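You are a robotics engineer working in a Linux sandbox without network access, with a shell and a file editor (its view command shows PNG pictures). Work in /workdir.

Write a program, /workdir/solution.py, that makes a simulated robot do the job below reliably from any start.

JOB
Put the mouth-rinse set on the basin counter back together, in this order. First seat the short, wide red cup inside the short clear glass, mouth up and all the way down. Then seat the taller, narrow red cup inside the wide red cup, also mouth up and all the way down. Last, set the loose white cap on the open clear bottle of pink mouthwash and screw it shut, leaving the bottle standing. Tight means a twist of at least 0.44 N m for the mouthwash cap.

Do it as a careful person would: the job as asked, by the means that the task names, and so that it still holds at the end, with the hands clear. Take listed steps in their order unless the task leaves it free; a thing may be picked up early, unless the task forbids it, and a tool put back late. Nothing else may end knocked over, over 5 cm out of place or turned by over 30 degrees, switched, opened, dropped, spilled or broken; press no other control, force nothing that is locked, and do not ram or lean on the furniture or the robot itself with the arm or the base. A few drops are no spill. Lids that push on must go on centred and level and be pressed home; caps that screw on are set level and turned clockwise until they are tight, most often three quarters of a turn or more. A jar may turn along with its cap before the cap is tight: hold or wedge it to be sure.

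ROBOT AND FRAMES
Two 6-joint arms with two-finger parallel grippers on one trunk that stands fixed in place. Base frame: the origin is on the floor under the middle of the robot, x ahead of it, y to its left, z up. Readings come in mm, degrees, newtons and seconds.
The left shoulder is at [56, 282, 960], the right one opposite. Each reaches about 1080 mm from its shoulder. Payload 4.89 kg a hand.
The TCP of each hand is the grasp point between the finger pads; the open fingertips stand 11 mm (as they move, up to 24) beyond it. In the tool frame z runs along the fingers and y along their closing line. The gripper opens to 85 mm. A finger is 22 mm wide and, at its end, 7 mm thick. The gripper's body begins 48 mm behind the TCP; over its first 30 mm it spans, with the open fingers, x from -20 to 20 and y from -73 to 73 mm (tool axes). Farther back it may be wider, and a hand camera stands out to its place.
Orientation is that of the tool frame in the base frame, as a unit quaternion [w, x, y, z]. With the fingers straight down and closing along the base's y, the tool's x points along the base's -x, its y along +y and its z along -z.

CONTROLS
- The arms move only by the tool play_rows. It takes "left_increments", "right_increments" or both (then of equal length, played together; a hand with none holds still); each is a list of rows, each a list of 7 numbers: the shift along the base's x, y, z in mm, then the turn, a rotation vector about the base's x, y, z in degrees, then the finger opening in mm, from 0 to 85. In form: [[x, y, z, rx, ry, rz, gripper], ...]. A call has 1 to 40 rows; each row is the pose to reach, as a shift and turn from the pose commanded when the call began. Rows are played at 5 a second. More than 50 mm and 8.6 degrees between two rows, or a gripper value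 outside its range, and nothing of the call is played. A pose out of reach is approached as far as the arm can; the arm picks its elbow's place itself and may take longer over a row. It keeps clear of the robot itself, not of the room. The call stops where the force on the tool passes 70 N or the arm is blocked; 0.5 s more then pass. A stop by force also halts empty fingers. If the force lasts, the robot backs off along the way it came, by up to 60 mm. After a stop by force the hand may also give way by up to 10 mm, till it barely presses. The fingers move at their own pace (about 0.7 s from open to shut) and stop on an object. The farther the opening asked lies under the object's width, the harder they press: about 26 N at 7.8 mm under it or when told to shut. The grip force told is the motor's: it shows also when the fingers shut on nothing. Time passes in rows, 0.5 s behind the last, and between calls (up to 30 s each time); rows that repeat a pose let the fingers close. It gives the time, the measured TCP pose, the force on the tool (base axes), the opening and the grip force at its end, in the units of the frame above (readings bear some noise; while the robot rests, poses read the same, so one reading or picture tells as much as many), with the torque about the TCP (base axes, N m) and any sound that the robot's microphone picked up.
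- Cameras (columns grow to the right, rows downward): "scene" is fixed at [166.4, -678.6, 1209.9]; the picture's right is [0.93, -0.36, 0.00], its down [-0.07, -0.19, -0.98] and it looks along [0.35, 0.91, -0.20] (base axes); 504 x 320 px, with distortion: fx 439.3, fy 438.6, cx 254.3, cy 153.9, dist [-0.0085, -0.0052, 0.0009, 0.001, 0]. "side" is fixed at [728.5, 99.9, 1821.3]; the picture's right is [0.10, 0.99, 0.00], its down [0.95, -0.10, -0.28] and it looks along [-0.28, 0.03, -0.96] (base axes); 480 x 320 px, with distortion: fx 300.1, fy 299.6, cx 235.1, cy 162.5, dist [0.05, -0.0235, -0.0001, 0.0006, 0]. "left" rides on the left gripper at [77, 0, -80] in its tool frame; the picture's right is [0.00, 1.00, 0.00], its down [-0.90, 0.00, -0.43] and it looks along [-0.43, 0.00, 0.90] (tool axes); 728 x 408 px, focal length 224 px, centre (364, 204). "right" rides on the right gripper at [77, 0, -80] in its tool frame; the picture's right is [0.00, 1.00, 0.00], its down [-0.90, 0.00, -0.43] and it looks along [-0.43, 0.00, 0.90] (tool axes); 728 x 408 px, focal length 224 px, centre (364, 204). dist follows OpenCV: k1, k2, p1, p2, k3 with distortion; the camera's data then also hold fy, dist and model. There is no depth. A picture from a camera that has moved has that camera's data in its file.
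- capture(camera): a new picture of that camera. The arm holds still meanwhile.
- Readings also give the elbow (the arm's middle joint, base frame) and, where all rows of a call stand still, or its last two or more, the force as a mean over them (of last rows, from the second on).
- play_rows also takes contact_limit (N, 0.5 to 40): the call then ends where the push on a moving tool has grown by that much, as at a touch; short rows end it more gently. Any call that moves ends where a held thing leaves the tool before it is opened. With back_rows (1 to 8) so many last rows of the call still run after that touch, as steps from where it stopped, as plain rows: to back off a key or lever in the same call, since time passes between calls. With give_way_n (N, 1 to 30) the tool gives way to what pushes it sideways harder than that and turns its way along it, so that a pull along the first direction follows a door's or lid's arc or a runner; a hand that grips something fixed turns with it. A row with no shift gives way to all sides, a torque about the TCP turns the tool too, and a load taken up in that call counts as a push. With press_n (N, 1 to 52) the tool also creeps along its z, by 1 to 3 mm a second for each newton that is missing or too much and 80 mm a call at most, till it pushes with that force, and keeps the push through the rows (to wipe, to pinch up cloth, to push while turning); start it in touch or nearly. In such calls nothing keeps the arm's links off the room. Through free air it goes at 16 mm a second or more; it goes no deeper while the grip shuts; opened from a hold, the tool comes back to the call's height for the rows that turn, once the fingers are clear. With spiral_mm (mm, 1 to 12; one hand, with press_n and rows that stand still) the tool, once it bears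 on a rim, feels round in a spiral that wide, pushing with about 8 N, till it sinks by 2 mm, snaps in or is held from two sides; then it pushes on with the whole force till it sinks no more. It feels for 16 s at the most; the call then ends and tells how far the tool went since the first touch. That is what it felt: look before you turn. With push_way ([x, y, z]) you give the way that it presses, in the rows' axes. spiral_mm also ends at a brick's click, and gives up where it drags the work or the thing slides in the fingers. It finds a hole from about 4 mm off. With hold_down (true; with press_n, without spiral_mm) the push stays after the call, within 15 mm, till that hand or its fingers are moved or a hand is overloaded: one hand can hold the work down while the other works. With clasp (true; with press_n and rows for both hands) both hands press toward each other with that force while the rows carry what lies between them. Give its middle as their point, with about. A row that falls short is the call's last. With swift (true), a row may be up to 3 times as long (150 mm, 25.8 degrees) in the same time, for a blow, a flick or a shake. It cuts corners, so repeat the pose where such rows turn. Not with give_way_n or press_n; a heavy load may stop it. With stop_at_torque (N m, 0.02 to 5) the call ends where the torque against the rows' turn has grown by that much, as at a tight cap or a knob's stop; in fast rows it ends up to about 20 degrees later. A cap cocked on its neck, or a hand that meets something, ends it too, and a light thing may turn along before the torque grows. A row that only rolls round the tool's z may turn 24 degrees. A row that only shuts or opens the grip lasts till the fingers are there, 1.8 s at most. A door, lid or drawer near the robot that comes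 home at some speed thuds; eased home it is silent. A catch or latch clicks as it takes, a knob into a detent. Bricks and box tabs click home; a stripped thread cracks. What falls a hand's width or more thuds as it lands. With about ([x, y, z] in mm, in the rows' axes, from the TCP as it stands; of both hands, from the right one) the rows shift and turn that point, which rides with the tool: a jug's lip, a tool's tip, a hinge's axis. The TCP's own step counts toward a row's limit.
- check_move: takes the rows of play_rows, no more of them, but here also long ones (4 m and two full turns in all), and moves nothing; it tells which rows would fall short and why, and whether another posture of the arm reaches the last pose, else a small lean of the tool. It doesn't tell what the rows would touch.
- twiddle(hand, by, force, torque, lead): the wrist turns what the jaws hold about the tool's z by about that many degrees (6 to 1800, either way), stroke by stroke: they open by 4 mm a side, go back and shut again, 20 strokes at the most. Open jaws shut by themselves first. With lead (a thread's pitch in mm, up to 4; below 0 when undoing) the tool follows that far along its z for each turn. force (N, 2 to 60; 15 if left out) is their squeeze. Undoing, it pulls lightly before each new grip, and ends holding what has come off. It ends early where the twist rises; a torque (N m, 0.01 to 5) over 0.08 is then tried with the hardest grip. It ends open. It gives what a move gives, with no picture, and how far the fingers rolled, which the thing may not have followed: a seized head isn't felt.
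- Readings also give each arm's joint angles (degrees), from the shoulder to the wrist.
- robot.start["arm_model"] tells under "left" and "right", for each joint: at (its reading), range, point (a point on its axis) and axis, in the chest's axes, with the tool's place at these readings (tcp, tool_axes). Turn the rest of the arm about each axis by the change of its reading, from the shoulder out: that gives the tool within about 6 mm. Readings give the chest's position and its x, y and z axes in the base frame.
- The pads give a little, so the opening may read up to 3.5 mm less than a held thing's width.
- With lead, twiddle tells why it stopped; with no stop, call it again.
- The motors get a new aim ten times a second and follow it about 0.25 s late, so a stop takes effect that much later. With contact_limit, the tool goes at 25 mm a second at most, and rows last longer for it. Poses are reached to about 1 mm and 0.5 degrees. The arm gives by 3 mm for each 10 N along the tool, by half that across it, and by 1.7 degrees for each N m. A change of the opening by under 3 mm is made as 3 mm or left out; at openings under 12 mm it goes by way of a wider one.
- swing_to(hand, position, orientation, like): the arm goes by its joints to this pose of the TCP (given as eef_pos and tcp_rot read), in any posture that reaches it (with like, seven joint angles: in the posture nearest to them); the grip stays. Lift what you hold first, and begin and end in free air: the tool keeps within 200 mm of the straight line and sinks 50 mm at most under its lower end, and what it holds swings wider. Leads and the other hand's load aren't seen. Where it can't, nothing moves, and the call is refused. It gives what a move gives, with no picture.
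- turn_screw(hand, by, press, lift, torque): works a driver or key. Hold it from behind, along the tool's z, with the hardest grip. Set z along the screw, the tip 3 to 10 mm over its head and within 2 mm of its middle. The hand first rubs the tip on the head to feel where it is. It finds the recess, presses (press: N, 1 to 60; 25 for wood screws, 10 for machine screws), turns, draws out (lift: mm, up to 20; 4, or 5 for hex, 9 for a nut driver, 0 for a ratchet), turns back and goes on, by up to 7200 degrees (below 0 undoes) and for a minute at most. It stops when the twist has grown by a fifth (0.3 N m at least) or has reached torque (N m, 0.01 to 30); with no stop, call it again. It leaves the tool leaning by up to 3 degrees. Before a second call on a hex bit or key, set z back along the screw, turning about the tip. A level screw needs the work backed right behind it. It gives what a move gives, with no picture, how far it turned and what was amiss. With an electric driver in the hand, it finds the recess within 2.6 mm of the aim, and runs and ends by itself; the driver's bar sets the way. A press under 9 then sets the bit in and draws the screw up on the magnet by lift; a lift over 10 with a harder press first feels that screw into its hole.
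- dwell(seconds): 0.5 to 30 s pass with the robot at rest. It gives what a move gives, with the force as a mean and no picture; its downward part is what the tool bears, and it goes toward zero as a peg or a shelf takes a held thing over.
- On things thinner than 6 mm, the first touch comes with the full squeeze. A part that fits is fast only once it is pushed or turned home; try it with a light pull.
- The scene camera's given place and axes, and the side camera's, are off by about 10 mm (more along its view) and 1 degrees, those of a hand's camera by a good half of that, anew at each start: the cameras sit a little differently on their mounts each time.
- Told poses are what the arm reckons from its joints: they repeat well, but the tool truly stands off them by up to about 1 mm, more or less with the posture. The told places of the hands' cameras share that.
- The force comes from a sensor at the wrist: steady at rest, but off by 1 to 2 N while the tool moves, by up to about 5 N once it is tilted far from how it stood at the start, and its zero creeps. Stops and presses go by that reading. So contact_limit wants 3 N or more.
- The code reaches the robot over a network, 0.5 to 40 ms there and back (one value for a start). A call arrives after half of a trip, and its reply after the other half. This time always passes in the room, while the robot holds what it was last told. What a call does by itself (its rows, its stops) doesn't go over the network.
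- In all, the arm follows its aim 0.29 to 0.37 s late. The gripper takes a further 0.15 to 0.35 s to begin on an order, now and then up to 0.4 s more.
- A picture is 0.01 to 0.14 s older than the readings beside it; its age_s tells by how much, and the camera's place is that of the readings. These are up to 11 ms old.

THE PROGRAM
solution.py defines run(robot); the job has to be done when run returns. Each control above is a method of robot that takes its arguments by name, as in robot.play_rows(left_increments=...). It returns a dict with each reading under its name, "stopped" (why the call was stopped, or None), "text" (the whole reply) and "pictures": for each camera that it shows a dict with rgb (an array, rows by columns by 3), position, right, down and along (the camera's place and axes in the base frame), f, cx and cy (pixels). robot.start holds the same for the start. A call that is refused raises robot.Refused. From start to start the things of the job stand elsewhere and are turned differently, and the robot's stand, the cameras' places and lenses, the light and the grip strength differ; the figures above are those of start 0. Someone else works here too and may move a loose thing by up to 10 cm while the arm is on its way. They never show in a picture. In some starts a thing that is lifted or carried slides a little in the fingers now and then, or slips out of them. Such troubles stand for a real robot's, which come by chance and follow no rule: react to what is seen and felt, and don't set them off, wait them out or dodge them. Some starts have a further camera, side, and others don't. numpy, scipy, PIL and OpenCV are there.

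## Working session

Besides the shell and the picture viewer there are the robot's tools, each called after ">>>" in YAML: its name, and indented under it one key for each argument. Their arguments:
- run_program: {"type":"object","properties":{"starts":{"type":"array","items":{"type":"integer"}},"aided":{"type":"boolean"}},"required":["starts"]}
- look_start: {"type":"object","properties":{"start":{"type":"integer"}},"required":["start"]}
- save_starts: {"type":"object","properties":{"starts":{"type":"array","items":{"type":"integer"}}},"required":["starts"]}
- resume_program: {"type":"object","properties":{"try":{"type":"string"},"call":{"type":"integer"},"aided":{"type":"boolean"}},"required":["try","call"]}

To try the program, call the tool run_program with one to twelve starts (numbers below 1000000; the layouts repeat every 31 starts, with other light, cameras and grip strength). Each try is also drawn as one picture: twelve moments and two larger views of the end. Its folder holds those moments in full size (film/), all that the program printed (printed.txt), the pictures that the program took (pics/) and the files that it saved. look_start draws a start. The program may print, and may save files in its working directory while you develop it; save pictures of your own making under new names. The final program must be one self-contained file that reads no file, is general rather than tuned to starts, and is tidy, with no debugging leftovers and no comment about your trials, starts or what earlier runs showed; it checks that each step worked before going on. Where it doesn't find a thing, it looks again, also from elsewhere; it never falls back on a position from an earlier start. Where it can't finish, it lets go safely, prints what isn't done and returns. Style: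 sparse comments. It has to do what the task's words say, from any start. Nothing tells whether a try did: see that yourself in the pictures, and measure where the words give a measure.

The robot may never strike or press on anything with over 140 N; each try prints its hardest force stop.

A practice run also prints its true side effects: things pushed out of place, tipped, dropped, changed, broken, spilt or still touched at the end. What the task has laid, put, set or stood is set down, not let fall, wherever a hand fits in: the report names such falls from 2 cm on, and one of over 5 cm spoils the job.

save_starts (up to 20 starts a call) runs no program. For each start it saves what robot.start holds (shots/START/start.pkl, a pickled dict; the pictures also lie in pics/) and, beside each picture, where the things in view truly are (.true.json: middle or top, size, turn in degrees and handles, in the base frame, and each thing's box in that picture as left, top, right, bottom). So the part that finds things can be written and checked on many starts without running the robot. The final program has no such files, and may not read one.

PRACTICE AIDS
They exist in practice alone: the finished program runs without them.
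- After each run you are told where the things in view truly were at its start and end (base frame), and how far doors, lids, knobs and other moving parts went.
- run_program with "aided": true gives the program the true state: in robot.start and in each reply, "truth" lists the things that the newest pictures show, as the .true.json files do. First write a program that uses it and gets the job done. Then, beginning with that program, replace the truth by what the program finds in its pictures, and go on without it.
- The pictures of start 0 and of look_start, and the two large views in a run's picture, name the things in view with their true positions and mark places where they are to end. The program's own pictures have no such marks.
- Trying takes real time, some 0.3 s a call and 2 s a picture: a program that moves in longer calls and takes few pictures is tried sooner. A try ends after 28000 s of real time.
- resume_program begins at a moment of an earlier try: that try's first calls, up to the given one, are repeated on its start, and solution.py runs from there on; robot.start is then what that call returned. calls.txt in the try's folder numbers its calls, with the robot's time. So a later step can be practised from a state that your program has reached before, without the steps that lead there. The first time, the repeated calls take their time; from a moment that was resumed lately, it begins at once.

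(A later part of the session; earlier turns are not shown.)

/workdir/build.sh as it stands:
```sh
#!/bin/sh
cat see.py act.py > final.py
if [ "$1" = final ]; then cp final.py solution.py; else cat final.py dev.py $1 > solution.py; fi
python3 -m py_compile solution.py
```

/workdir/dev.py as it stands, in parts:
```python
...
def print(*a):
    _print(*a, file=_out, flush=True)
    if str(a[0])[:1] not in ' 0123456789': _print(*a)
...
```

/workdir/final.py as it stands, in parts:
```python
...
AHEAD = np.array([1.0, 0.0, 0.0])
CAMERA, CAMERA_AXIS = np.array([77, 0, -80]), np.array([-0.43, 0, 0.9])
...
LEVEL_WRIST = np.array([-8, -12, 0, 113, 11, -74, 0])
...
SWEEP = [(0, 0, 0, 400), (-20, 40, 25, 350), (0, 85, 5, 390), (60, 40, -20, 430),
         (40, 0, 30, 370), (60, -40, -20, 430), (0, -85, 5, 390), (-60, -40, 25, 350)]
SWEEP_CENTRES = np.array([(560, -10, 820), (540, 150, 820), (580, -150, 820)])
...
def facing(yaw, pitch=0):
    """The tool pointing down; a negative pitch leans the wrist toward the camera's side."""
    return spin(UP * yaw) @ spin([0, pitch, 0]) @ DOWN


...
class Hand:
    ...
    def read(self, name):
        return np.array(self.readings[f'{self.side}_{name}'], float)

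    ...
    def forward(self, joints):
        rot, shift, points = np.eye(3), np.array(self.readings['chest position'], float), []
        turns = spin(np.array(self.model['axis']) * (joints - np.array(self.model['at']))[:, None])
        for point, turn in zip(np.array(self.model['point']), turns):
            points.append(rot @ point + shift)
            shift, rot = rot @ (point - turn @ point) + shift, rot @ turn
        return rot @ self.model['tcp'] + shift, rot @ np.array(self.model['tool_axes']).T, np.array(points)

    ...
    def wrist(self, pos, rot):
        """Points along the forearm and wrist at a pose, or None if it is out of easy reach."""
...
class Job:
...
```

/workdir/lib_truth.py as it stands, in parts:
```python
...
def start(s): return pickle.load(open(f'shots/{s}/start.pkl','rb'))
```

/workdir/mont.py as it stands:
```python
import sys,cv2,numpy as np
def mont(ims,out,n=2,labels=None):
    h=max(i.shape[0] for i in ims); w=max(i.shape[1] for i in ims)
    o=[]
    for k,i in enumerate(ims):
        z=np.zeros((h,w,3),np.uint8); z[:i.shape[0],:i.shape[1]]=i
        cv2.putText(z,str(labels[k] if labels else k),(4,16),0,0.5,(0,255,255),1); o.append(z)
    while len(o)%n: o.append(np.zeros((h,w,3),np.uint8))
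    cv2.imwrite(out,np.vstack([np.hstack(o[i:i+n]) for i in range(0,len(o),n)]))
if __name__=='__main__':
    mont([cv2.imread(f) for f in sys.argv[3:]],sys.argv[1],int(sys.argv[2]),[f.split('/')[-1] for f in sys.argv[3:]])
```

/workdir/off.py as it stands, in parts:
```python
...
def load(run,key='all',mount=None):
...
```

```bash
cd /workdir && sed -n 268,365p act.py; cat dev.py drop.py; cat rep.sh; cat stats.py
```

```text
                if pos[2] > self.level + 110 and self.risk(pos, rot, self.right.grip) < 3:
                    with contextlib.suppress(Mishap):
                        self.travel(pos, rot)
                    views.append(self.right.look())
                    break
        return views or [self.right.look()]

    @staticmethod
    def places(heights, near=None):
        if near is None:
            return grid(np.arange(240, 921, 5), np.arange(-320, 521, 5), heights)
        return grid(near[0] + np.arange(-150, 151, 4), near[1] + np.arange(-150, 151, 4), heights)

    def match(self, shape, views, near=None, fallen=False):
        """The best match for a thing that stands on the counter or, if it may have fallen, lies there or in the basin."""
        heights = self.level + np.array((40, 80, 120) if shape is BOTTLE else (shape.height / 2,))
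        if fallen:
            poses = [shape.rest_on(views, guess, self.level) for guess in shape.guesses(views, self.places(heights + 3, near), 3)]
            sunk = [shape.orient(views, guess) for guess in shape.guesses(views, self.places(self.level + np.arange(-140, 1, 10), near), 2)]
            poses += [pose for pose in sunk if pose.centre[2] < self.level + 8]
        else:
            poses = [STANDING.get(shape, shape).refine(views, Pose(self.standing(shape, guess)), (5, 5, 0), (0, 0, 12 * (shape is BOTTLE)))
                     for guess in shape.guesses(views, self.places(heights, near), 5)]
        if BOTTLE in self.things and shape is not BOTTLE:
            # What seems to lie well behind the bottle is in the mirror.
            poses = [pose for pose in poses if pose.centre[0] < self.things[BOTTLE].centre[0] + 95]
        others = [pose for other, pose in self.things.items() if other is not shape]
        return surest(pose for pose in poses if all(apart(pose.centre, other.centre) > 25 for other in others))

    def survey(self):
        self.left.go(PARKED, DOWN)
        views = []
        for centre in SWEEP_CENTRES:
            views += self.sweep(centre)
            self.right.mount = calibrate(views)
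            feet = []
            for cup in (WIDE, TALL):
                guesses = cup.guesses(views, self.places(centre[2] + np.arange(-60, 121, 15)), 3)
                poses = [cup.refine(views, cup.refine(views, Pose(guess), (6, 6, 12)), (2, 2, 3)) for guess in guesses]
                feet += [pose.centre[2] - cup.height / 2 for pose in poses if pose.score > cup.enough + 0.14]
            if feet:
                self.level, self.things = float(np.median(feet)), {}
                for shape in THINGS:
                    pose = self.match(shape, views)
                    if pose.score > shape.enough:
                        self.things[shape] = pose
            if len(self.things) == len(THINGS):
                self.spots = [self.things[shape].centre for shape in (CAP, WIDE, TALL)]
                return
        raise Unfinished('not found: ' + ', '.join(shape.name for shape in THINGS if shape not in self.things))

    def inspect(self, shape, near):
        views = self.views_of(near, 250, [(0, -10), (70, -5), (35, 15), (-45, -5)])
        pose = self.match(shape, views, near, fallen=shape not in (GLASS, BOTTLE))
        if len(views) < 2 or pose.score < shape.enough:
            return False
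        self.things[shape] = pose
        return True

    def find(self, shape, last):
        """Looks for a thing near where it was last, then all over the counter."""
        self.right.grip = 85
        for centre in (None, *SWEEP_CENTRES):
            if centre is None:
                views = self.views_of(np.r_[last[:2], self.level], 330, [(0, 0), (60, -5), (-50, -5), (20, 20)])
            else:
                self.travel(centre + 280 * UP, DOWN)
                views = self.sweep(centre)
            pose = self.match(shape, views, fallen=shape not in (GLASS, BOTTLE))
            if pose.score > 0.7 * shape.enough and self.inspect(shape, pose.centre):
                return
        raise Unfinished(f'the {shape.name} is lost')

    def in_place(self, shape):
        """Looks whether a standing thing is still in its place, and refines that place."""
        view, model = self.right.look(), STANDING.get(shape, shape)
        if self.right.load:
            view.hide(self.right.load, self.right.carried())
        pose = model.search([view], [self.things[shape]], (9, 9, 0), 3, (2, 2, 0))
        if pose.score > model.enough:
            self.things[shape] = pose
        return pose.score > model.enough

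    # Handling

    def reach_for(self, shape, above, opening, stances):
        """Brings the open or shut fingers to a standing thing, looking again on the way down."""
        hand = self.right
        hand.grip = opening
        pos = self.things[shape].centre + UP * above
        _, rot = self.safest([(cost, pos, facing(yaw, pitch)) for cost, yaw, pitch in stances], opening, spare=shape)
        self.travel(pos - 105 * rot[:, 2], rot)
        for distance in (52, 42):
            if not self.in_place(shape):
                raise Mishap(f'the {shape.name} is not where it was')
            pos = self.things[shape].centre + UP * above
            hand.go(pos - distance * rot[:, 2], rot, step=25, rest=2)
        if hand.feel(pos, step=5) and np.linalg.norm(hand.pos - pos) > 4:


# ---- development logging only ----
import pickle, traceback, time as _time
np.set_printoptions(precision=1, suppress=True, linewidth=200)
_LOG, _T, _CTX = [], {}, []
_NAMES = {WIDE: 'wide rinse cup', TALL: 'tall rinse cup', GLASS: 'short glass', CAP: 'mouthwash cap', BOTTLE: 'mouthwash bottle'}
class _Spy:
    def __init__(s, robot): s.r = robot; s.start = robot.start; s.Refused = robot.Refused; s.last = dict(robot.start); s.n = 0; s.inner = None
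    def __getattr__(s, name):
        if name == 'job': raise AttributeError
        def call(**kw):
            r = getattr(s.r, name)(**kw); s.n += 1
            _T.update({t['name']: t for t in r.get('truth') or []})
            if name == 'capture':
                _LOG.append(('/'.join(_CTX[-2:]), kw['camera'], r['pictures'][kw['camera']], {k: v for k, v in s.last.items() if k not in ('pictures', 'truth', 'arm_model')}, r.get('truth')))
            else:
                s.last.update(r); side = 'left' if 'left_increments' in kw or kw.get('hand') == 'left' else 'right'
                h = s.job.right if hasattr(s, 'job') else None
                if h and h.load and _NAMES[h.load] in [t['name'] for t in r.get('truth') or []]:
                    t = _T[_NAMES[h.load]]; w, x, y, z = r['right_tcp_rot']
                    inner = (np.array(t['centre']) - r['right_eef_pos']) @ Rotation.from_quat([x, y, z, w]).as_matrix()
                    if s.inner is not None and np.linalg.norm(inner - s.inner) > 2.2: print(f'  SLID [{s.n}]', s.inner, inner, 'tilt', t['tilt'])
                    s.inner = inner
                else: s.inner = None
                extra = [l for l in r['text'].split('\n') if l.startswith('heard')]
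                if r['stopped'] or extra or 'stop_at_torque' in kw or _CTX[-1:] == ['tighten'] or 'contact_limit' in kw:
                    c, o = _T.get('mouthwash cap'), _T.get('mouthwash bottle')
                    more = (c['centre'], c['tilt'], c['yaw'], o['centre'], o['tilt'], o['yaw']) if c and o and _CTX[-1] in ('tighten', 'set_cap', 'hold_bottle') else ''
                    print(f"   [{s.n}] {side[0]}", r[side + '_eef_pos'], 'F', r[side + '_wrist_force'], 'Tz', r[side + '_torque'][2], 'op', r['right_opening'], r['left_opening'], (r['stopped'] or '')[11:75], *extra, *more)
            return r
        return call
def _wrap(name):
    f = getattr(Job, name)
    def g(self, *a, **k):
        _CTX.append(name); spy = self.right.robot; spy.job = self; res = '!'
        try:
            res = f(self, *a, **k); return res
        finally:
            _CTX.pop()
            shapes = [x for x in a[:1] if isinstance(x, Shape)] or {'survey': list(self.things), 'measure_bottle': [BOTTLE], 'tighten': [CAP], 'capped': [CAP]}.get(name, [])
            out = []
            for x in shapes:
                x = x if x in self.things else GLASS; p = self.things.get(x); t = _T.get(_NAMES[x])
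                if p: out.append(f"{x.name} {p.centre} t{p.tilt:.0f} s{p.score:.2f}" + (f" err {p.centre - t['centre']} t{t['tilt']}" if t else ''))
            if name == 'follow_load' and self.right.load:
                x = self.right.load; p = self.right.carried(); t = _T.get(_NAMES[x])
                out.append(f"{self.right.inner.centre} t{p.tilt:.0f}" + (f" err {p.centre - t['centre']} t{t['tilt']}" if t else ''))
            if name == 'survey': out.append(f'level {self.level} mount {self.right.mount}')
            if name == 'reach_for': out.append(f'yaw {heading(self.right.rot[:, 1]) - 90:.0f} lean {angle(self.right.rot[:, 2], -UP):.0f}')
            print(f"{spy.last['time']:.0f}s [{spy.n}] #{len(_LOG)} {' ' * len(_CTX)}{name}", res if isinstance(res, (bool, np.bool_, str, float)) else '', ' | '.join(out))
    setattr(Job, name, g)
for _n in 'survey find inspect in_place reach_for stand_up put_down nest follow_load capped seated measure_bottle set_cap hold_bottle tighten withdraw'.split():
    if hasattr(Job, _n): _wrap(_n)
_run = run
_out = open('dev.txt', 'w')
_print = print
def print(*a):
    _print(*a, file=_out, flush=True)
    if str(a[0])[:1] not in ' 0123456789': _print(*a)
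def run(robot):
    try: _run(_Spy(robot))
    finally: pickle.dump(_LOG, open('log.pkl', 'wb'))

# ---- development only: lets the cap go during the carry, to exercise the recovery ----
_D = {'n': 0, 'done': False}
_play = Hand.play
def _dropping(self, rows, **options):
    if self.load is CAP and not _D['done'] and _CTX[-1:] == ['set_cap']:
        if 'rng' not in _D:
            _D['rng'] = np.random.default_rng(int(abs(self.read('joint angles').sum()) * 1000)); _D['at'] = _D['rng'].choice([3, 3, 3, 3, 3, 4, 5])
        _D['n'] += 1
        if _D['n'] == _D['at']:
            _D['done'] = True
            k = int(_D['rng'].integers(1, max(2, len(rows) - 3)))
            part = [[*map(float, r), 0.0 if i < k - 1 else 60.0] for i, r in enumerate(rows[:k + 3])]
            self.readings.update(self.robot.play_rows(right_increments=part)); self.load = None
            self.fingers(0); print('  DROPPED', _D['at'], k, len(rows), self.pos)
            raise Mishap('dev drop')
    return _play(self, rows, **options)
Hand.play = _dropping
#!/bin/sh
# compact report of a dev run: rep.sh NNN [tail lines]
for d in runs/$1_*; do echo "== $d"; grep -v -e 'in_place True' -e '^   \[' -e ' nest ' -e 'survey' -e 'withdraw' -e 'set_cap  ' -e 'hold_bottle  ' $d/dev.txt | sed 's/  */ /g' | cut -c1-120; grep -e heard -e blocked -e 'left the tool' $d/dev.txt | cut -c1-200; done
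import sys,glob,re,numpy as np
from collections import defaultdict
D=defaultdict(list)
for pat in sys.argv[1:]:
  for f in sorted(glob.glob(f'runs/{pat}*/dev.txt')):
    for l in open(f):
        m=re.match(r'\d+s \[\d+\] #\d+ +(\w+) (\S*) (.*)',l)
        if not m: 
            if 'SLID' in l or 'heard' in l: print(f[5:-8],re.sub(' +',' ',l)[:150].rstrip())
            continue
        for part in m[3].split(' | '):
            k=re.match(r' *([a-z ]+) \[.*?\] t(\d+) s([\d.]+) err \[(.*?)\]',part)
            if k and m[1] in('survey','in_place','seated','capped','measure_bottle','inspect') and m[2] not in('False','!'):
                e=np.array(k[4].split(),float); D[m[1],k[1]].append((float(k[3]),np.linalg.norm(e[:2]),e[2],int(k[2])))
            k=re.match(r' *\[(.*?)\] t(\d+) err \[(.*?)\] t(\d+)',part)
            if k: 
                e=np.array(k[3].split(),float); z=float(k[1].split()[2]); D['follow','cap' if z<15 else 'cup'].append((0,np.linalg.norm(e[:2]),e[2],int(k[4])))
for k,v in D.items():
    v=np.array(v); print(k,len(v),'score min %.2f med %.2f'%(v[:,0].min(),np.median(v[:,0])),'xy med %.1f max %.1f'%(np.median(v[:,1]),v[:,1].max()),'z %.1f..%.1f'%(v[:,2].min(),v[:,2].max()),'tilt max',v[:,3].max())
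```

View /workdir/start0/pics/000_side.png

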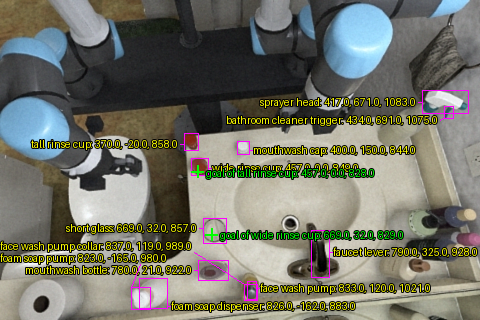

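View /workdir/start0/pics/000_scene.png

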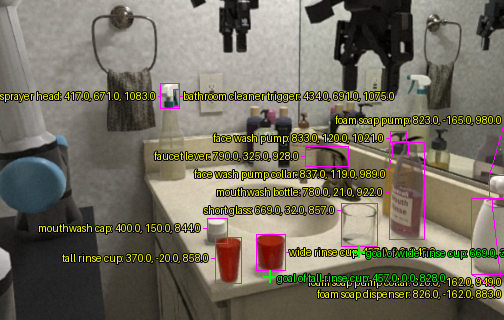

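```bash
cd /workdir && ./build.sh final && sed -n 365,392p act.py
```

```text
        if hand.feel(pos, step=5) and np.linalg.norm(hand.pos - pos) > 4:
            raise Mishap(f'the fingers met something on the way to the {shape.name}')

    def see_load(self, guess):
        """The load's pose in the tool frame as the camera shows it, and how much better that fits than the guess."""
        hand = self.right
        shape, model, view = hand.load, IN_HAND.get(hand.load, hand.load), hand.look()
        view.ride_with(hand.pos, hand.rot)
        pose = model.search([view], [guess], (8, 0, 12), 2, (1.5, 0.5, 1.5), (0, 3 * (shape is CAP), 0))
        if hand.opening < 25 if shape is CAP else shape.filled(view, guess) < 0.3:
            hand.load = None
            raise Mishap(f'the {shape.name} is not in the hand')
        if pose.score < 0.8 * model.enough:
            raise Mishap(f'the {shape.name} sits askew in the hand')
        return pose, pose.score - model.score([view], guess)

    def pick_up(self, shape, opening):
        hand = self.right
        hand.fingers(opening)
        hand.take(shape, self.things[shape])
        hand.inner.centre[1] = 0
        self.load_seen, _ = self.see_load(hand.inner)
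        hand.go(hand.pos + 40 * UP, step=15, rest=2)

    def follow_load(self):
        """Allows for a slide in the fingers since the last look."""
        hand, before = self.right, self.load_seen
        now, gain = self.see_load(before)
```

>>> run_program:
  starts: [1]

```text
start 1: the program ran to its end; ended at 271 s after 166 calls; force stops 0; side effects: none; picture: runs/025_start1/film.png
truly, at the start (base frame, mm): wide rinse cup middle [389.0, -46.0, 849.0], turned 127.0 degrees; cup glass top [676.0, -64.0, 829.0], turned 37.0 degrees; tall rinse cup middle [516.0, -37.0, 858.0], turned 118.0 degrees; rinse cup top [389.0, -46.0, 828.0], turned 127.0 degrees; mouthwash bottle middle [780.0, -153.0, 922.0], turned -90.0 degrees; foam soap pump middle [823.0, -339.0, 980.0], slid to -0.0 (shut 0.0, open 7.0); mouthwash cap middle [400.0, 50.0, 844.0], turned -90.0 degrees; foam soap pump collar middle [826.0, -336.0, 949.0], turned -90.0 degrees; short glass middle [676.0, -64.0, 857.0], turned 37.0 degrees
truly, at the end (base frame, mm): wide rinse cup middle [676.0, -64.0, 854.0], turned 127.0 degrees; cup glass top [676.0, -64.0, 829.0], turned 37.0 degrees; tall rinse cup middle [677.0, -63.0, 867.0], turned 117.0 degrees; rinse cup top [676.0, -64.0, 833.0], turned 127.0 degrees; mouthwash bottle middle [780.0, -150.0, 922.0], turned -91.0 degrees; hand soap pump middle [706.0, 516.0, 1024.0], slid to -0.0 (shut 0.0, open 14.0); lotion pump middle [816.0, 452.0, 1014.0], slid to -0.0 (shut 0.0, open 8.0); hand soap pump collar middle [712.0, 522.0, 984.0], turned -30.0 degrees; faucet lever middle [790.0, 225.0, 928.0], turned to -0.0 degrees (shut 0.0, open 28.0); lotion pump collar middle [817.0, 457.0, 983.0], turned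 -38.0 degrees; mouthwash cap middle [780.0, -150.0, 1028.0], turned 26.0 degrees; sprayer head middle [418.0, 570.0, 1083.0], turned -128.0 degrees; body wash cap middle [787.0, 545.0, 1013.0], turned -28.0 degrees; toner cap middle [704.0, 597.0, 1013.0], turned -152.0 degrees; faucet temperature swivel middle [807.0, 225.0, 899.0], turned to -0.0 degrees (shut -45.0, open 45.0); red reset button middle [568.0, 640.0, 1082.0], slid to -0.0 (shut 0.0, open 3.0)
truly, parts that move: foam soap pump slides from 0 (shut) to 7 (open) mm: -0 at the start, -0 to -0 on the way, -0 at the end; bathroom cleaner trigger turns from 0 (shut) to 20 (open) degrees: -0 at the start, -0 to -0 on the way, -0 at the end; red reset button slides from 0 (shut) to 3 (open) mm: -0 at the start, -0 to -0 on the way, -0 at the end; black test button slides from 0 (shut) to 3 (open) mm: -0 at the start, -0 to -0 on the way, -0 at the end; face wash pump slides from 0 (shut) to 8 (open) mm: -0 at the start, -0 to -0 on the way, -0 at the end; faucet lever turns from 0 (shut) to 28 (open) degrees: -0 at the start, -0 to -0 on the way, -0 at the end; faucet temperature swivel turns from -45 (shut) to 45 (open) degrees: -0 at the start, -0 to -0 on the way, -0 at the end; drain lift rod slides from 0 (shut) to 22 (open) mm: -0 at the start, -0 to -0 on the way, -0 at the end
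The cap is shut with 0.64 N m.
```

```bash
cd /workdir && grep -H -e 'left the tool' -e 'SLID' runs/0[01][0-9]_*/dev.txt runs/02[0-2]_*/dev.txt 2>/dev/null | sed 's/  */ /g' | cut -c1-190 | head -60; ls runs | wc -l
```

```text
runs/018_start0/dev.txt: [140] r [423.6, 143.6, 958.2] F [-1.1, 0.0, -0.5] Tz 0.0 op 1.9 85.1 row 1 (right hand): the held thing left the tool; the commanded heard: thud [404.0, 125.0, 844.0
runs/018_start0/dev.txt: [177] r [510.5, 93.7, 958.3] F [-1.0, 0.7, -0.3] Tz 0.0 op 0.0 85.1 row 3 (right hand): the held thing left the tool; the commanded heard: thud [609.0, 30.0, 844.0] 
runs/020_start0/dev.txt: SLID [165] [-2. 1.3 9.8] [0.6 0.4 8.2] tilt 2
runs/020_start0/dev.txt: SLID [326] [ 1.6 1.1 23.2] [ 6.3 0.7 21.2] tilt 85
runs/020_start0/dev.txt: SLID [344] [-1. 0.5 10.2] [1.5 0.2 8.2] tilt 2
runs/020_start0/dev.txt: SLID [450] [-0.9 0.6 5.8] [3.9 0.5 5.4] tilt 22
runs/020_start0/dev.txt: SLID [451] [3.9 0.5 5.4] [7. 0.4 4.7] tilt 23
runs/020_start5/dev.txt: SLID [163] [ 4.4 4.5 266.8] [-191.3 0.3 414.5] tilt 81
runs/020_start5/dev.txt: SLID [164] [-191.3 0.3 414.5] [-216.2 -0.9 371.3] tilt 81
runs/020_start5/dev.txt: SLID [165] [-216.2 -0.9 371.3] [-245.7 -1.8 319.2] tilt 81
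runs/020_start5/dev.txt: SLID [207] [ 6.1 -1.2 17.2] [ 5.9 1.1 17.3] tilt 79
runs/021_start0/dev.txt: SLID [116] [0.3 0. 6.5] [0.2 0.3 3.5] tilt 0
runs/021_start4/dev.txt: SLID [117] [1. 1.7 6.4] [1.1 0.6 1.3] tilt 0
runs/021_start7/dev.txt: SLID [124] [-0.6 0.5 5.9] [-96.5 87.1 201.6] tilt 115
runs/021_start7/dev.txt: [124] r [516.5, 107.8, 957.9] F [0.1, -0.2, 0.6] Tz 0.0 op 0.0 85.3 row 4 (right hand): the held thing left the tool; the commanded heard: thud, thud [577.0, 237.0, 
runs/022_start11/dev.txt: SLID [102] [-2.4 -0.4 6. ] [-1.7 -0. 3.7] tilt 0
runs/022_start13/dev.txt: SLID [90] [-0.6 -0.5 5.9] [-1. 0.2 -1.8] tilt 0
runs/022_start16/dev.txt: SLID [90] [-1.5 0.5 7.4] [-0.9 0. 3.9] tilt 0
runs/022_start5/dev.txt: SLID [90] [0.5 0.4 5.4] [0.2 0.8 2.3] tilt 0
runs/022_start5/dev.txt: SLID [97] [-0. 1. 1.8] [-0.7 1.2 -2.2] tilt 1
78
```

```bash
cd /workdir && ls; ls shots | head -50; python3 - <<'E'
import json,glob,os
for d in sorted(glob.glob('shots/*'),key=lambda s:int(s.split('/')[1]) if s.split('/')[1].isdigit() else 0):
    T={}
    for f in glob.glob(d+'/pics/*.true.json'):
        j=json.load(open(f))
        j=j if isinstance(j,list) else j.get('things',j)
        for t in j: T[t['name']]=t
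    def c(n):
        t=T.get(n); 
        return [round(v) for v in (t.get('centre') or t.get('middle'))[:2]] if t else None
    print(d, 'cap',c('mouthwash cap'),'glass',c('short glass'),'bottle',c('mouthwash bottle'),'wide',c('wide rinse cup'),'tall',c('tall rinse cup'))
E
```

```text
__pycache__
act.py
act_v1.py
act_v3.py
base.py
build.sh
cal.pkl
cal.py
close.pkl
dev.py
drop.py
e1.py
e10.py
e11.py
e2.py
e3.py
e4.py
e5.py
e6.py
e7.py
e8.py
e9.py
final.py
inhand.pkl
kin.py
lib_truth.py
mk_cal.py
mk_cal2.py
mont.py
off.py
pics
probe.py
rep.sh
runs
see.py
see_v1.py
see_v3.py
shots
show.py
solution.py
start0
stats.py
t1.py
t10.py
t11.py
t12.py
t13.py
t14.py
t15.py
t2.py
t3.py
t4.py
t5.py
t6.py
t7.py
t8.py
t9.py
v
vis.py
0
1
10
11
12
13
14
15
16
17
18
19
2
3
4
5
6
7
8
9
shots/0 cap [400, 150] glass [669, 32] bottle [780, 21] wide [457, 0] tall [370, -20]
shots/1 cap [400, 50] glass [676, -64] bottle [780, -153] wide [389, -46] tall [516, -37]
shots/2 cap [450, 50] glass None bottle [830, -162] wide [455, -69] tall [628, -46]
shots/3 cap [400, 150] glass [473, 73] bottle [748, -20] wide [374, 29] tall [441, -25]
shots/4 cap [400, 100] glass [596, -64] bottle [780, -28] wide [442, -38] tall [355, -52]
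shots/5 cap [400, 50] glass [614, -86] bottle [726, -120] wide [420, -46] tall [492, -111]
shots/6 cap [400, 150] glass [644, -4] bottle [780, 11] wide [460, 45] tall [712, 91]
shots/7 cap [400, 150] glass None bottle [780, 27] wide [403, 9] tall [611, 17]
shots/8 cap [400, 50] glass None bottle [780, -166] wide [397, -29] tall [524, -68]
shots/9 cap [400, 100] glass [694, -13] bottle [780, -30] wide [415, -10] tall [550, -25]
shots/10 cap [400, 150] glass [640, -12] bottle [728, -20] wide [366, 15] tall [556, -7]
shots/11 cap [350, 100] glass [647, -65] bottle [730, -110] wide [306, 26] tall [496, -38]
shots/12 cap None glass None bottle [730, -26] wide [419, 31] tall [420, -61]
shots/13 cap None glass [592, 13] bottle [780, -28] wide [497, 22] tall [629, -71]
shots/14 cap [450, 100] glass [636, -58] bottle [830, -27] wide [408, -39] tall [756, -55]
shots/15 cap [400, 100] glass [675, -48] bottle [780, -109] wide [406, -28] tall [539, -18]
shots/16 cap [350, 100] glass [565, -43] bottle [730, -97] wide [313, -69] tall [454, -26]
shots/17 cap [400, 150] glass [631, 21] bottle [722, -20] wide [365, -1] tall [488, 48]
shots/18 cap [400, 100] glass [628, -25] bottle [736, -70] wide [370, 2] tall [510, 10]
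shots/19 cap [450, 100] glass [535, 27] bottle [830, -119] wide [445, -45] tall [753, -55]
```

```bash
cd /workdir && cat off.py | head -40; python3 - <<'E'
import pickle,numpy as np
exec(open('final.py').read())
np.set_printoptions(precision=1,suppress=True)
class R: start=pickle.load(open('shots/0/start.pkl','rb'))
j=Job(R())
p,r,pts=j.left.forward(LEVEL_WRIST); print(p,r,pts)
for c in SWEEP_CENTRES:
  print(c)
  for ahead,yaw,pitch,d in SWEEP+[(15,0,28,370),(10,0,25,370)]:
    rot=facing(yaw,pitch); pos=c+ahead*AHEAD-rot@(CAMERA+d*CAMERA_AXIS); w=j.right.wrist(pos,rot)
    print('  ',(ahead,yaw,pitch,d),pos,None if w is None else w[:,0].max().round())
E
```

```text
import pickle, numpy as np, cv2, time
from see import *
from mont import mont
np.set_printoptions(precision=1,suppress=True,linewidth=170)
NAMES={'wide rinse cup':WIDE,'tall rinse cup':TALL,'short glass':GLASS,'mouthwash cap':CAP,'mouthwash bottle':BOTTLE}
R9=[f'009_start{s}' for s in (0,2,3,6,10,14,17,19)]; R13=['013_start1','013_start3','013_start35']
def load(run,key='all',mount=None):
    L=pickle.load(open(f'runs/{run}/log.pkl','rb'))
    if mount is None: mount=pickle.load(open('cal.pkl','rb'))[run][key]
    V=[];T={}
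    for e in L:
        r=e[3]; w,x,y,z=r[e[1]+'_tcp_rot']; R=Rotation.from_quat([x,y,z,w]).as_matrix(); p=np.array(r[e[1]+'_eef_pos'])
        v=View(e[2],p,R,r[e[1]+'_opening'],mount); v.tag=e[0]; v.tcp=p; v.tool=R
        T.update({t['name']:t for t in e[4] or []}); v.truth=dict(T); V.append(v)
    return V
def crop(v,shape,pose,half=None,size=240,draw=True):
    half=half or max(shape.height*0.75,shape.radius*2)
    c=v.project(pose.centre); k=size/(2*half*v.scale(pose.centre))
    M=np.array([[k,0,size/2-k*c[0]],[0,k,size/2-k*c[1]]])
    im=cv2.warpAffine(np.ascontiguousarray(v.rgb[...,::-1]),M,(size,size),flags=cv2.INTER_CUBIC)
    if draw:
        P,N,O=shape.contour((v.origin-pose.centre)@pose.rot)
        for u,o in zip(v.project(pose.centre+P@pose.rot.T)@M[:,:2].T+M[:,2],O):
            cv2.circle(im,(int(round(u[0])),int(round(u[1]))),1,(0,255,0) if o else (0,200,255),-1)
    return im
import re
def loadrun(run):
    import glob
    d=glob.glob(f'runs/{run}*')[0]
    V=load(d[5:],mount=np.zeros(6))
    import final
    n=[v for v in V if 'survey' in v.tag]
    mount=final.calibrate(n) if n else np.zeros(6)
    for v in V: v.correct(mount)
    return V
def tpose(v,name):
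    t=v.truth[name]; return Pose(t['centre'])
[ 611.8  294.9 1201.2] [[ 0.  -0.1  1. ]
 [ 0.  -1.  -0.1]
 [ 1.   0.  -0. ]] [[  59.9  420.   960.2]
 [  79.1  283.4  960.2]
 [  79.1  283.4  960.2]
 [ -26.7  400.8 1375.9]
 [ 354.5  454.3 1301.1]
 [ 372.1  328.6 1301.1]
 [ 471.2  314.7 1201.2]]
[560 -10 820]
   (0, 0, 0, 400) [ 465.  -10. 1100.] 467.0
   (-20, 40, 25, 350) [ 565.1   11.  1064. ] 648.0
   (0, 85, 5, 390) [ 554.2  -76.5 1097.9] 555.0
   (60, 40, -20, 430) [ 461.9 -142.7 1071.6] 425.0
   (40, 0, 30, 370) [ 655.4  -10.  1080.2] None
   (60, -40, -20, 430) [ 461.9  122.7 1071.6] 458.0
   (0, -85, 5, 390) [ 554.2   56.5 1097.9] 556.0
   (-60, -40, 25, 350) [ 525.1  -31.  1064. ] 571.0
   (15, 0, 28, 370) [ 621.3  -10.  1081.9] 712.0
   (10, 0, 25, 370) [ 602.5  -10.  1084. ] 683.0
[540 150 820]
   (0, 0, 0, 400) [ 445.  150. 1100.] 490.0
   (-20, 40, 25, 350) [ 545.1  171.  1064. ] None
   (0, 85, 5, 390) [ 534.2   83.5 1097.9] 555.0
   (60, 40, -20, 430) [ 441.9   17.3 1071.6] 405.0
   (40, 0, 30, 370) [ 635.4  150.  1080.2] None
   (60, -40, -20, 430) [ 441.9  282.7 1071.6] 465.0
   (0, -85, 5, 390) [ 534.2  216.5 1097.9] 574.0
   (-60, -40, 25, 350) [ 505.1  129.  1064. ] 587.0
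   (15, 0, 28, 370) [ 601.3  150.  1081.9] None
   (10, 0, 25, 370) [ 582.5  150.  1084. ] None
[ 580 -150  820]
   (0, 0, 0, 400) [ 485. -150. 1100.] 485.0
   (-20, 40, 25, 350) [ 585.1 -129.  1064. ] 632.0
   (0, 85, 5, 390) [ 574.2 -216.5 1097.9] 575.0
   (60, 40, -20, 430) [ 481.9 -282.7 1071.6] 445.0
   (40, 0, 30, 370) [ 675.4 -150.  1080.2] 746.0
   (60, -40, -20, 430) [ 481.9  -17.3 1071.6] 445.0
   (0, -85, 5, 390) [ 574.2  -83.5 1097.9] 575.0
   (-60, -40, 25, 350) [ 545.1 -171.  1064. ] 591.0
   (15, 0, 28, 370) [ 641.3 -150.  1081.9] 708.0
   (10, 0, 25, 370) [ 622.5 -150.  1084. ] 683.0
```

```bash
cd /workdir && grep -H -e blocked -e 'force' runs/023_*/dev.txt | sed 's/  */ /g' | cut -c1-230; grep -l blocked runs/0[12]*/dev.txt; ls runs/023_start*/ | head -20
```

```text
runs/023_start31/dev.txt: [33] r [670.8, 31.5, 881.8] F [-0.4, -0.5, 0.5] Tz 0.02 op 31.7 85.1 row 31 (right hand): the force on the tool changed by as much as
runs/023_start31/dev.txt: [61] r [669.4, 30.6, 904.4] F [-0.3, -0.5, 1.1] Tz 0.01 op 19.1 85.1 row 29 (right hand): the force on the tool changed by as much as
runs/023_start31/dev.txt: [146] r [780.9, 20.7, 1035.4] F [-0.6, 0.1, 0.3] Tz 0.01 op 42.0 85.1 row 15 (right hand): the force on the tool changed by as much as [781.0, 21.0, 1031.0] 1 -49.0 [781.0, 22.0, 923.0] 1 -90.0
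runs/023_start32/dev.txt: [34] r [675.2, -64.8, 881.9] F [-0.2, 0.7, 1.2] Tz 0.02 op 32.0 85.2 row 31 (right hand): the force on the tool changed by as much as
runs/023_start32/dev.txt: [63] r [675.7, -65.2, 905.0] F [0.1, 0.2, 1.9] Tz 0.02 op 19.2 85.2 row 30 (right hand): the force on the tool changed by as much as
runs/023_start33/dev.txt: [34] r [774.7, -25.7, 882.2] F [0.9, -0.6, 0.9] Tz 0.02 op 31.7 85.1 row 31 (right hand): the force on the tool changed by as much as
runs/023_start33/dev.txt: [67] r [774.6, -26.2, 904.2] F [0.5, -0.5, 1.1] Tz 0.01 op 19.1 85.1 row 30 (right hand): the force on the tool changed by as much as
runs/023_start34/dev.txt: [33] r [473.9, 72.9, 882.6] F [-0.9, -0.2, 1.1] Tz 0.01 op 32.4 85.1 row 31 (right hand): the force on the tool changed by as much as
runs/023_start34/dev.txt: [59] r [473.7, 72.2, 905.2] F [-0.2, -0.3, 0.8] Tz 0.0 op 19.6 85.1 row 29 (right hand): the force on the tool changed by as much as
runs/023_start34/dev.txt: [121] r [396.7, 144.9, 860.6] F [-0.6, -1.3, 1.5] Tz 0.05 op 41.6 85.1 row 17 (right hand): the force on the tool changed by as much as
runs/023_start34/dev.txt: [137] r [397.5, 146.8, 860.6] F [-0.8, -1.0, 1.2] Tz 0.02 op 41.6 85.1 row 15 (right hand): the force on the tool changed by as much as
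runs/023_start34/dev.txt: [182] r [400.3, 155.8, 847.7] F [-1.8, 1.8, 0.6] Tz 0.2 op 41.2 85.1 row 19 (right hand): the force on the tool changed by as much as
runs/023_start34/dev.txt: [201] r [399.8, 159.7, 850.8] F [-1.8, 1.3, 0.1] Tz 0.25 op 42.1 85.1 row 19 (right hand): the force on the tool changed by as much as
runs/023_start34/dev.txt: [240] r [748.5, -20.9, 1037.4] F [-0.2, -1.3, 0.2] Tz 0.01 op 41.6 85.1 row 15 (right hand): the force on the tool changed by as much as [749.0, -20.0, 1031.0] 1 138.0 [750.0, -21.0, 923.0] 1 -89.0
runs/023_start39/dev.txt: [34] r [724.1, -56.6, 882.1] F [0.0, -0.3, 0.9] Tz -0.01 op 31.7 85.1 row 31 (right hand): the force on the tool changed by as much as
runs/023_start39/dev.txt: [67] r [723.7, -57.7, 904.9] F [-0.4, 0.1, 0.9] Tz 0.0 op 19.2 85.1 row 29 (right hand): the force on the tool changed by as much as
runs/023_start39/dev.txt: [131] r [650.8, 201.7, 778.0] F [-0.3, 0.4, -1.0] Tz -0.05 op 61.1 85.1 row 3 (right hand): the force on the tool changed by as much as 
runs/023_start39/dev.txt: [158] r [650.1, 201.4, 780.8] F [0.2, 0.0, 0.3] Tz -0.07 op 61.1 85.1 row 2 (right hand): the force on the tool changed by as much as 
runs/023_start39/dev.txt: [184] r [650.0, 201.3, 779.7] F [0.6, 1.1, 1.1] Tz -0.07 op 61.1 85.1 row 2 (right hand): the force on the tool changed by as much as 
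runs/023_start39/dev.txt: [210] r [649.2, 201.8, 786.6] F [0.3, 1.3, 0.8] Tz -0.08 op 61.1 85.1 row 8 (right hand): the force on the tool passed its limit at 70
runs/023_start39/dev.txt: [211] r [650.0, 202.2, 785.8] F [0.3, 0.3, 0.1] Tz -0.04 op 61.1 85.1 row 2 (right hand): the force on the tool changed by as much as 
runs/023_start39/dev.txt:Looking again, since the way is blocked.
runs/023_start39/dev.txt: [240] r [408.8, 61.0, 860.2] F [-2.7, -0.7, 2.1] Tz 0.09 op 41.6 85.1 row 15 (right hand): the force on the tool changed by as much as
runs/023_start39/dev.txt: [260] r [403.3, 56.1, 847.9] F [-1.7, -0.5, 2.4] Tz 0.02 op 41.3 85.1 row 20 (right hand): the force on the tool changed by as much as
runs/023_start39/dev.txt: [278] r [403.9, 57.9, 851.7] F [-2.1, -0.6, 2.2] Tz 0.03 op 41.6 85.1 row 18 (right hand): the force on the tool changed by as much as
runs/023_start39/dev.txt: [317] r [780.2, -165.7, 1036.5] F [-0.6, 0.4, 1.1] Tz -0.02 op 41.3 85.1 row 15 (right hand): the force on the tool changed by as much as [780.0, -166.0, 1031.0] 1 160.0 [780.0, -165.0, 923.0] 1 -90.0
runs/023_start40/dev.txt: [33] r [694.4, -14.2, 881.7] F [-0.2, 0.2, 1.9] Tz 0.0 op 31.5 85.1 row 31 (right hand): the force on the tool changed by as much as
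runs/023_start40/dev.txt: [97] r [693.3, -13.9, 904.8] F [0.0, 0.0, 1.4] Tz 0.01 op 19.1 85.1 row 30 (right hand): the force on the tool changed by as much as
runs/023_start40/dev.txt: [189] r [780.4, -29.5, 1036.7] F [0.0, 0.4, 0.4] Tz 0.0 op 41.2 85.1 row 15 (right hand): the force on the tool changed by as much as [780.0, -30.0, 1031.0] 0 -68.0 [781.0, -30.0, 923.0] 0 -90.0
runs/023_start41/dev.txt: [33] r [639.8, -12.1, 882.7] F [-0.4, -0.4, 1.1] Tz 0.02 op 31.4 85.1 row 31 (right hand): the force on the tool changed by as much as
runs/023_start41/dev.txt: [65] r [639.5, -12.4, 905.7] F [0.0, 0.6, 2.1] Tz 0.02 op 19.2 85.1 row 29 (right hand): the force on the tool changed by as much as
runs/023_start41/dev.txt: [138] r [403.5, 151.0, 853.4] F [-0.2, 0.4, 2.2] Tz 0.03 op 41.1 85.1 row 16 (right hand): the force on the tool changed by as much as
runs/023_start41/dev.txt: [177] r [728.3, -20.1, 1037.7] F [-0.9, -0.1, 2.0] Tz 0.01 op 42.2 85.1 row 15 (right hand): the force on the tool changed by as much as [729.0, -19.0, 1031.0] 0 -178.0 [729.0, -19.0, 922.0] 0 -91.0
runs/023_start42/dev.txt: [65] r [645.1, -63.7, 882.0] F [-0.5, -0.4, 1.3] Tz 0.0 op 31.5 85.2 row 30 (right hand): the force on the tool changed by as much as
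runs/023_start42/dev.txt: [97] r [644.9, -64.1, 904.4] F [-0.4, -0.3, 1.5] Tz 0.0 op 19.2 85.2 row 29 (right hand): the force on the tool changed by as much as
runs/023_start42/dev.txt: [233] r [673.7, -149.5, 1081.0] F [-0.1, -1.2, -0.4] Tz -0.06 op 85.2 85.2 row 10 (right hand): the arm was blocked; the commanded pose is 
runs/023_start45/dev.txt: [61] r [635.4, -59.2, 883.0] F [-0.1, 0.6, 1.2] Tz 0.01 op 31.6 85.1 row 30 (right hand): the force on the tool changed by as much as
runs/023_start45/dev.txt: [90] r [636.4, -60.9, 905.5] F [1.4, -0.2, 1.1] Tz 0.02 op 19.3 85.1 row 29 (right hand): the force on the tool changed by as much as
runs/023_start45/dev.txt: [158] r [453.6, 102.5, 853.8] F [-2.4, 2.7, 4.5] Tz 0.43 op 41.7 85.1 row 18 (right hand): the force on the tool changed by as much as
runs/023_start45/dev.txt: [211] r [830.1, -28.1, 1037.7] F [0.4, 0.2, 0.5] Tz 0.06 op 42.0 85.1 row 15 (right hand): the force on the tool changed by as much as [831.0, -27.0, 1031.0] 1 72.0 [830.0, -26.0, 923.0] 1 -90.0
runs/023_start50/dev.txt: [97] r [534.4, 26.7, 881.7] F [-0.4, 0.5, 1.1] Tz 0.02 op 32.0 85.1 row 30 (right hand): the force on the tool changed by as much as
runs/023_start50/dev.txt: [126] r [534.7, 26.9, 904.7] F [-0.3, 0.6, 1.2] Tz 0.01 op 19.3 85.1 row 29 (right hand): the force on the tool changed by as much as
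runs/023_start50/dev.txt: [193] r [451.6, 104.5, 854.1] F [0.6, 0.2, 2.1] Tz -0.15 op 40.9 85.1 row 16 (right hand): the force on the tool changed by as much as
runs/023_start50/dev.txt: [211] r [455.8, 104.1, 849.7] F [0.2, 0.5, 0.9] Tz -0.03 op 41.2 85.1 row 19 (right hand): the force on the tool changed by as much as
runs/023_start50/dev.txt: [269] r [829.8, -119.7, 1031.1] F [-0.2, -0.2, 0.8] Tz 0.0 op 40.9 85.1 row 15 (right hand): the force on the tool changed by as much as [830.0, -120.0, 1031.0] 0 108.0 [829.0, -120.0, 923.0] 0 -90.0
runs/023_start50/dev.txt: [371] r [515.9, 208.2, 1075.4] F [-0.4, -0.6, -0.3] Tz 0.0 op 85.1 85.1 row 7 (right hand): the force on the tool passed its limit at 70
runs/020_start6/dev.txt
runs/023_start39/dev.txt
runs/023_start42/dev.txt
runs/023_start31/:
calls.txt
dev.txt
film
film.png
log.pkl
pics
printed.txt
solution.py

runs/023_start32/:
calls.txt
dev.txt
film
film.png
log.pkl
pics
printed.txt
solution.py
```

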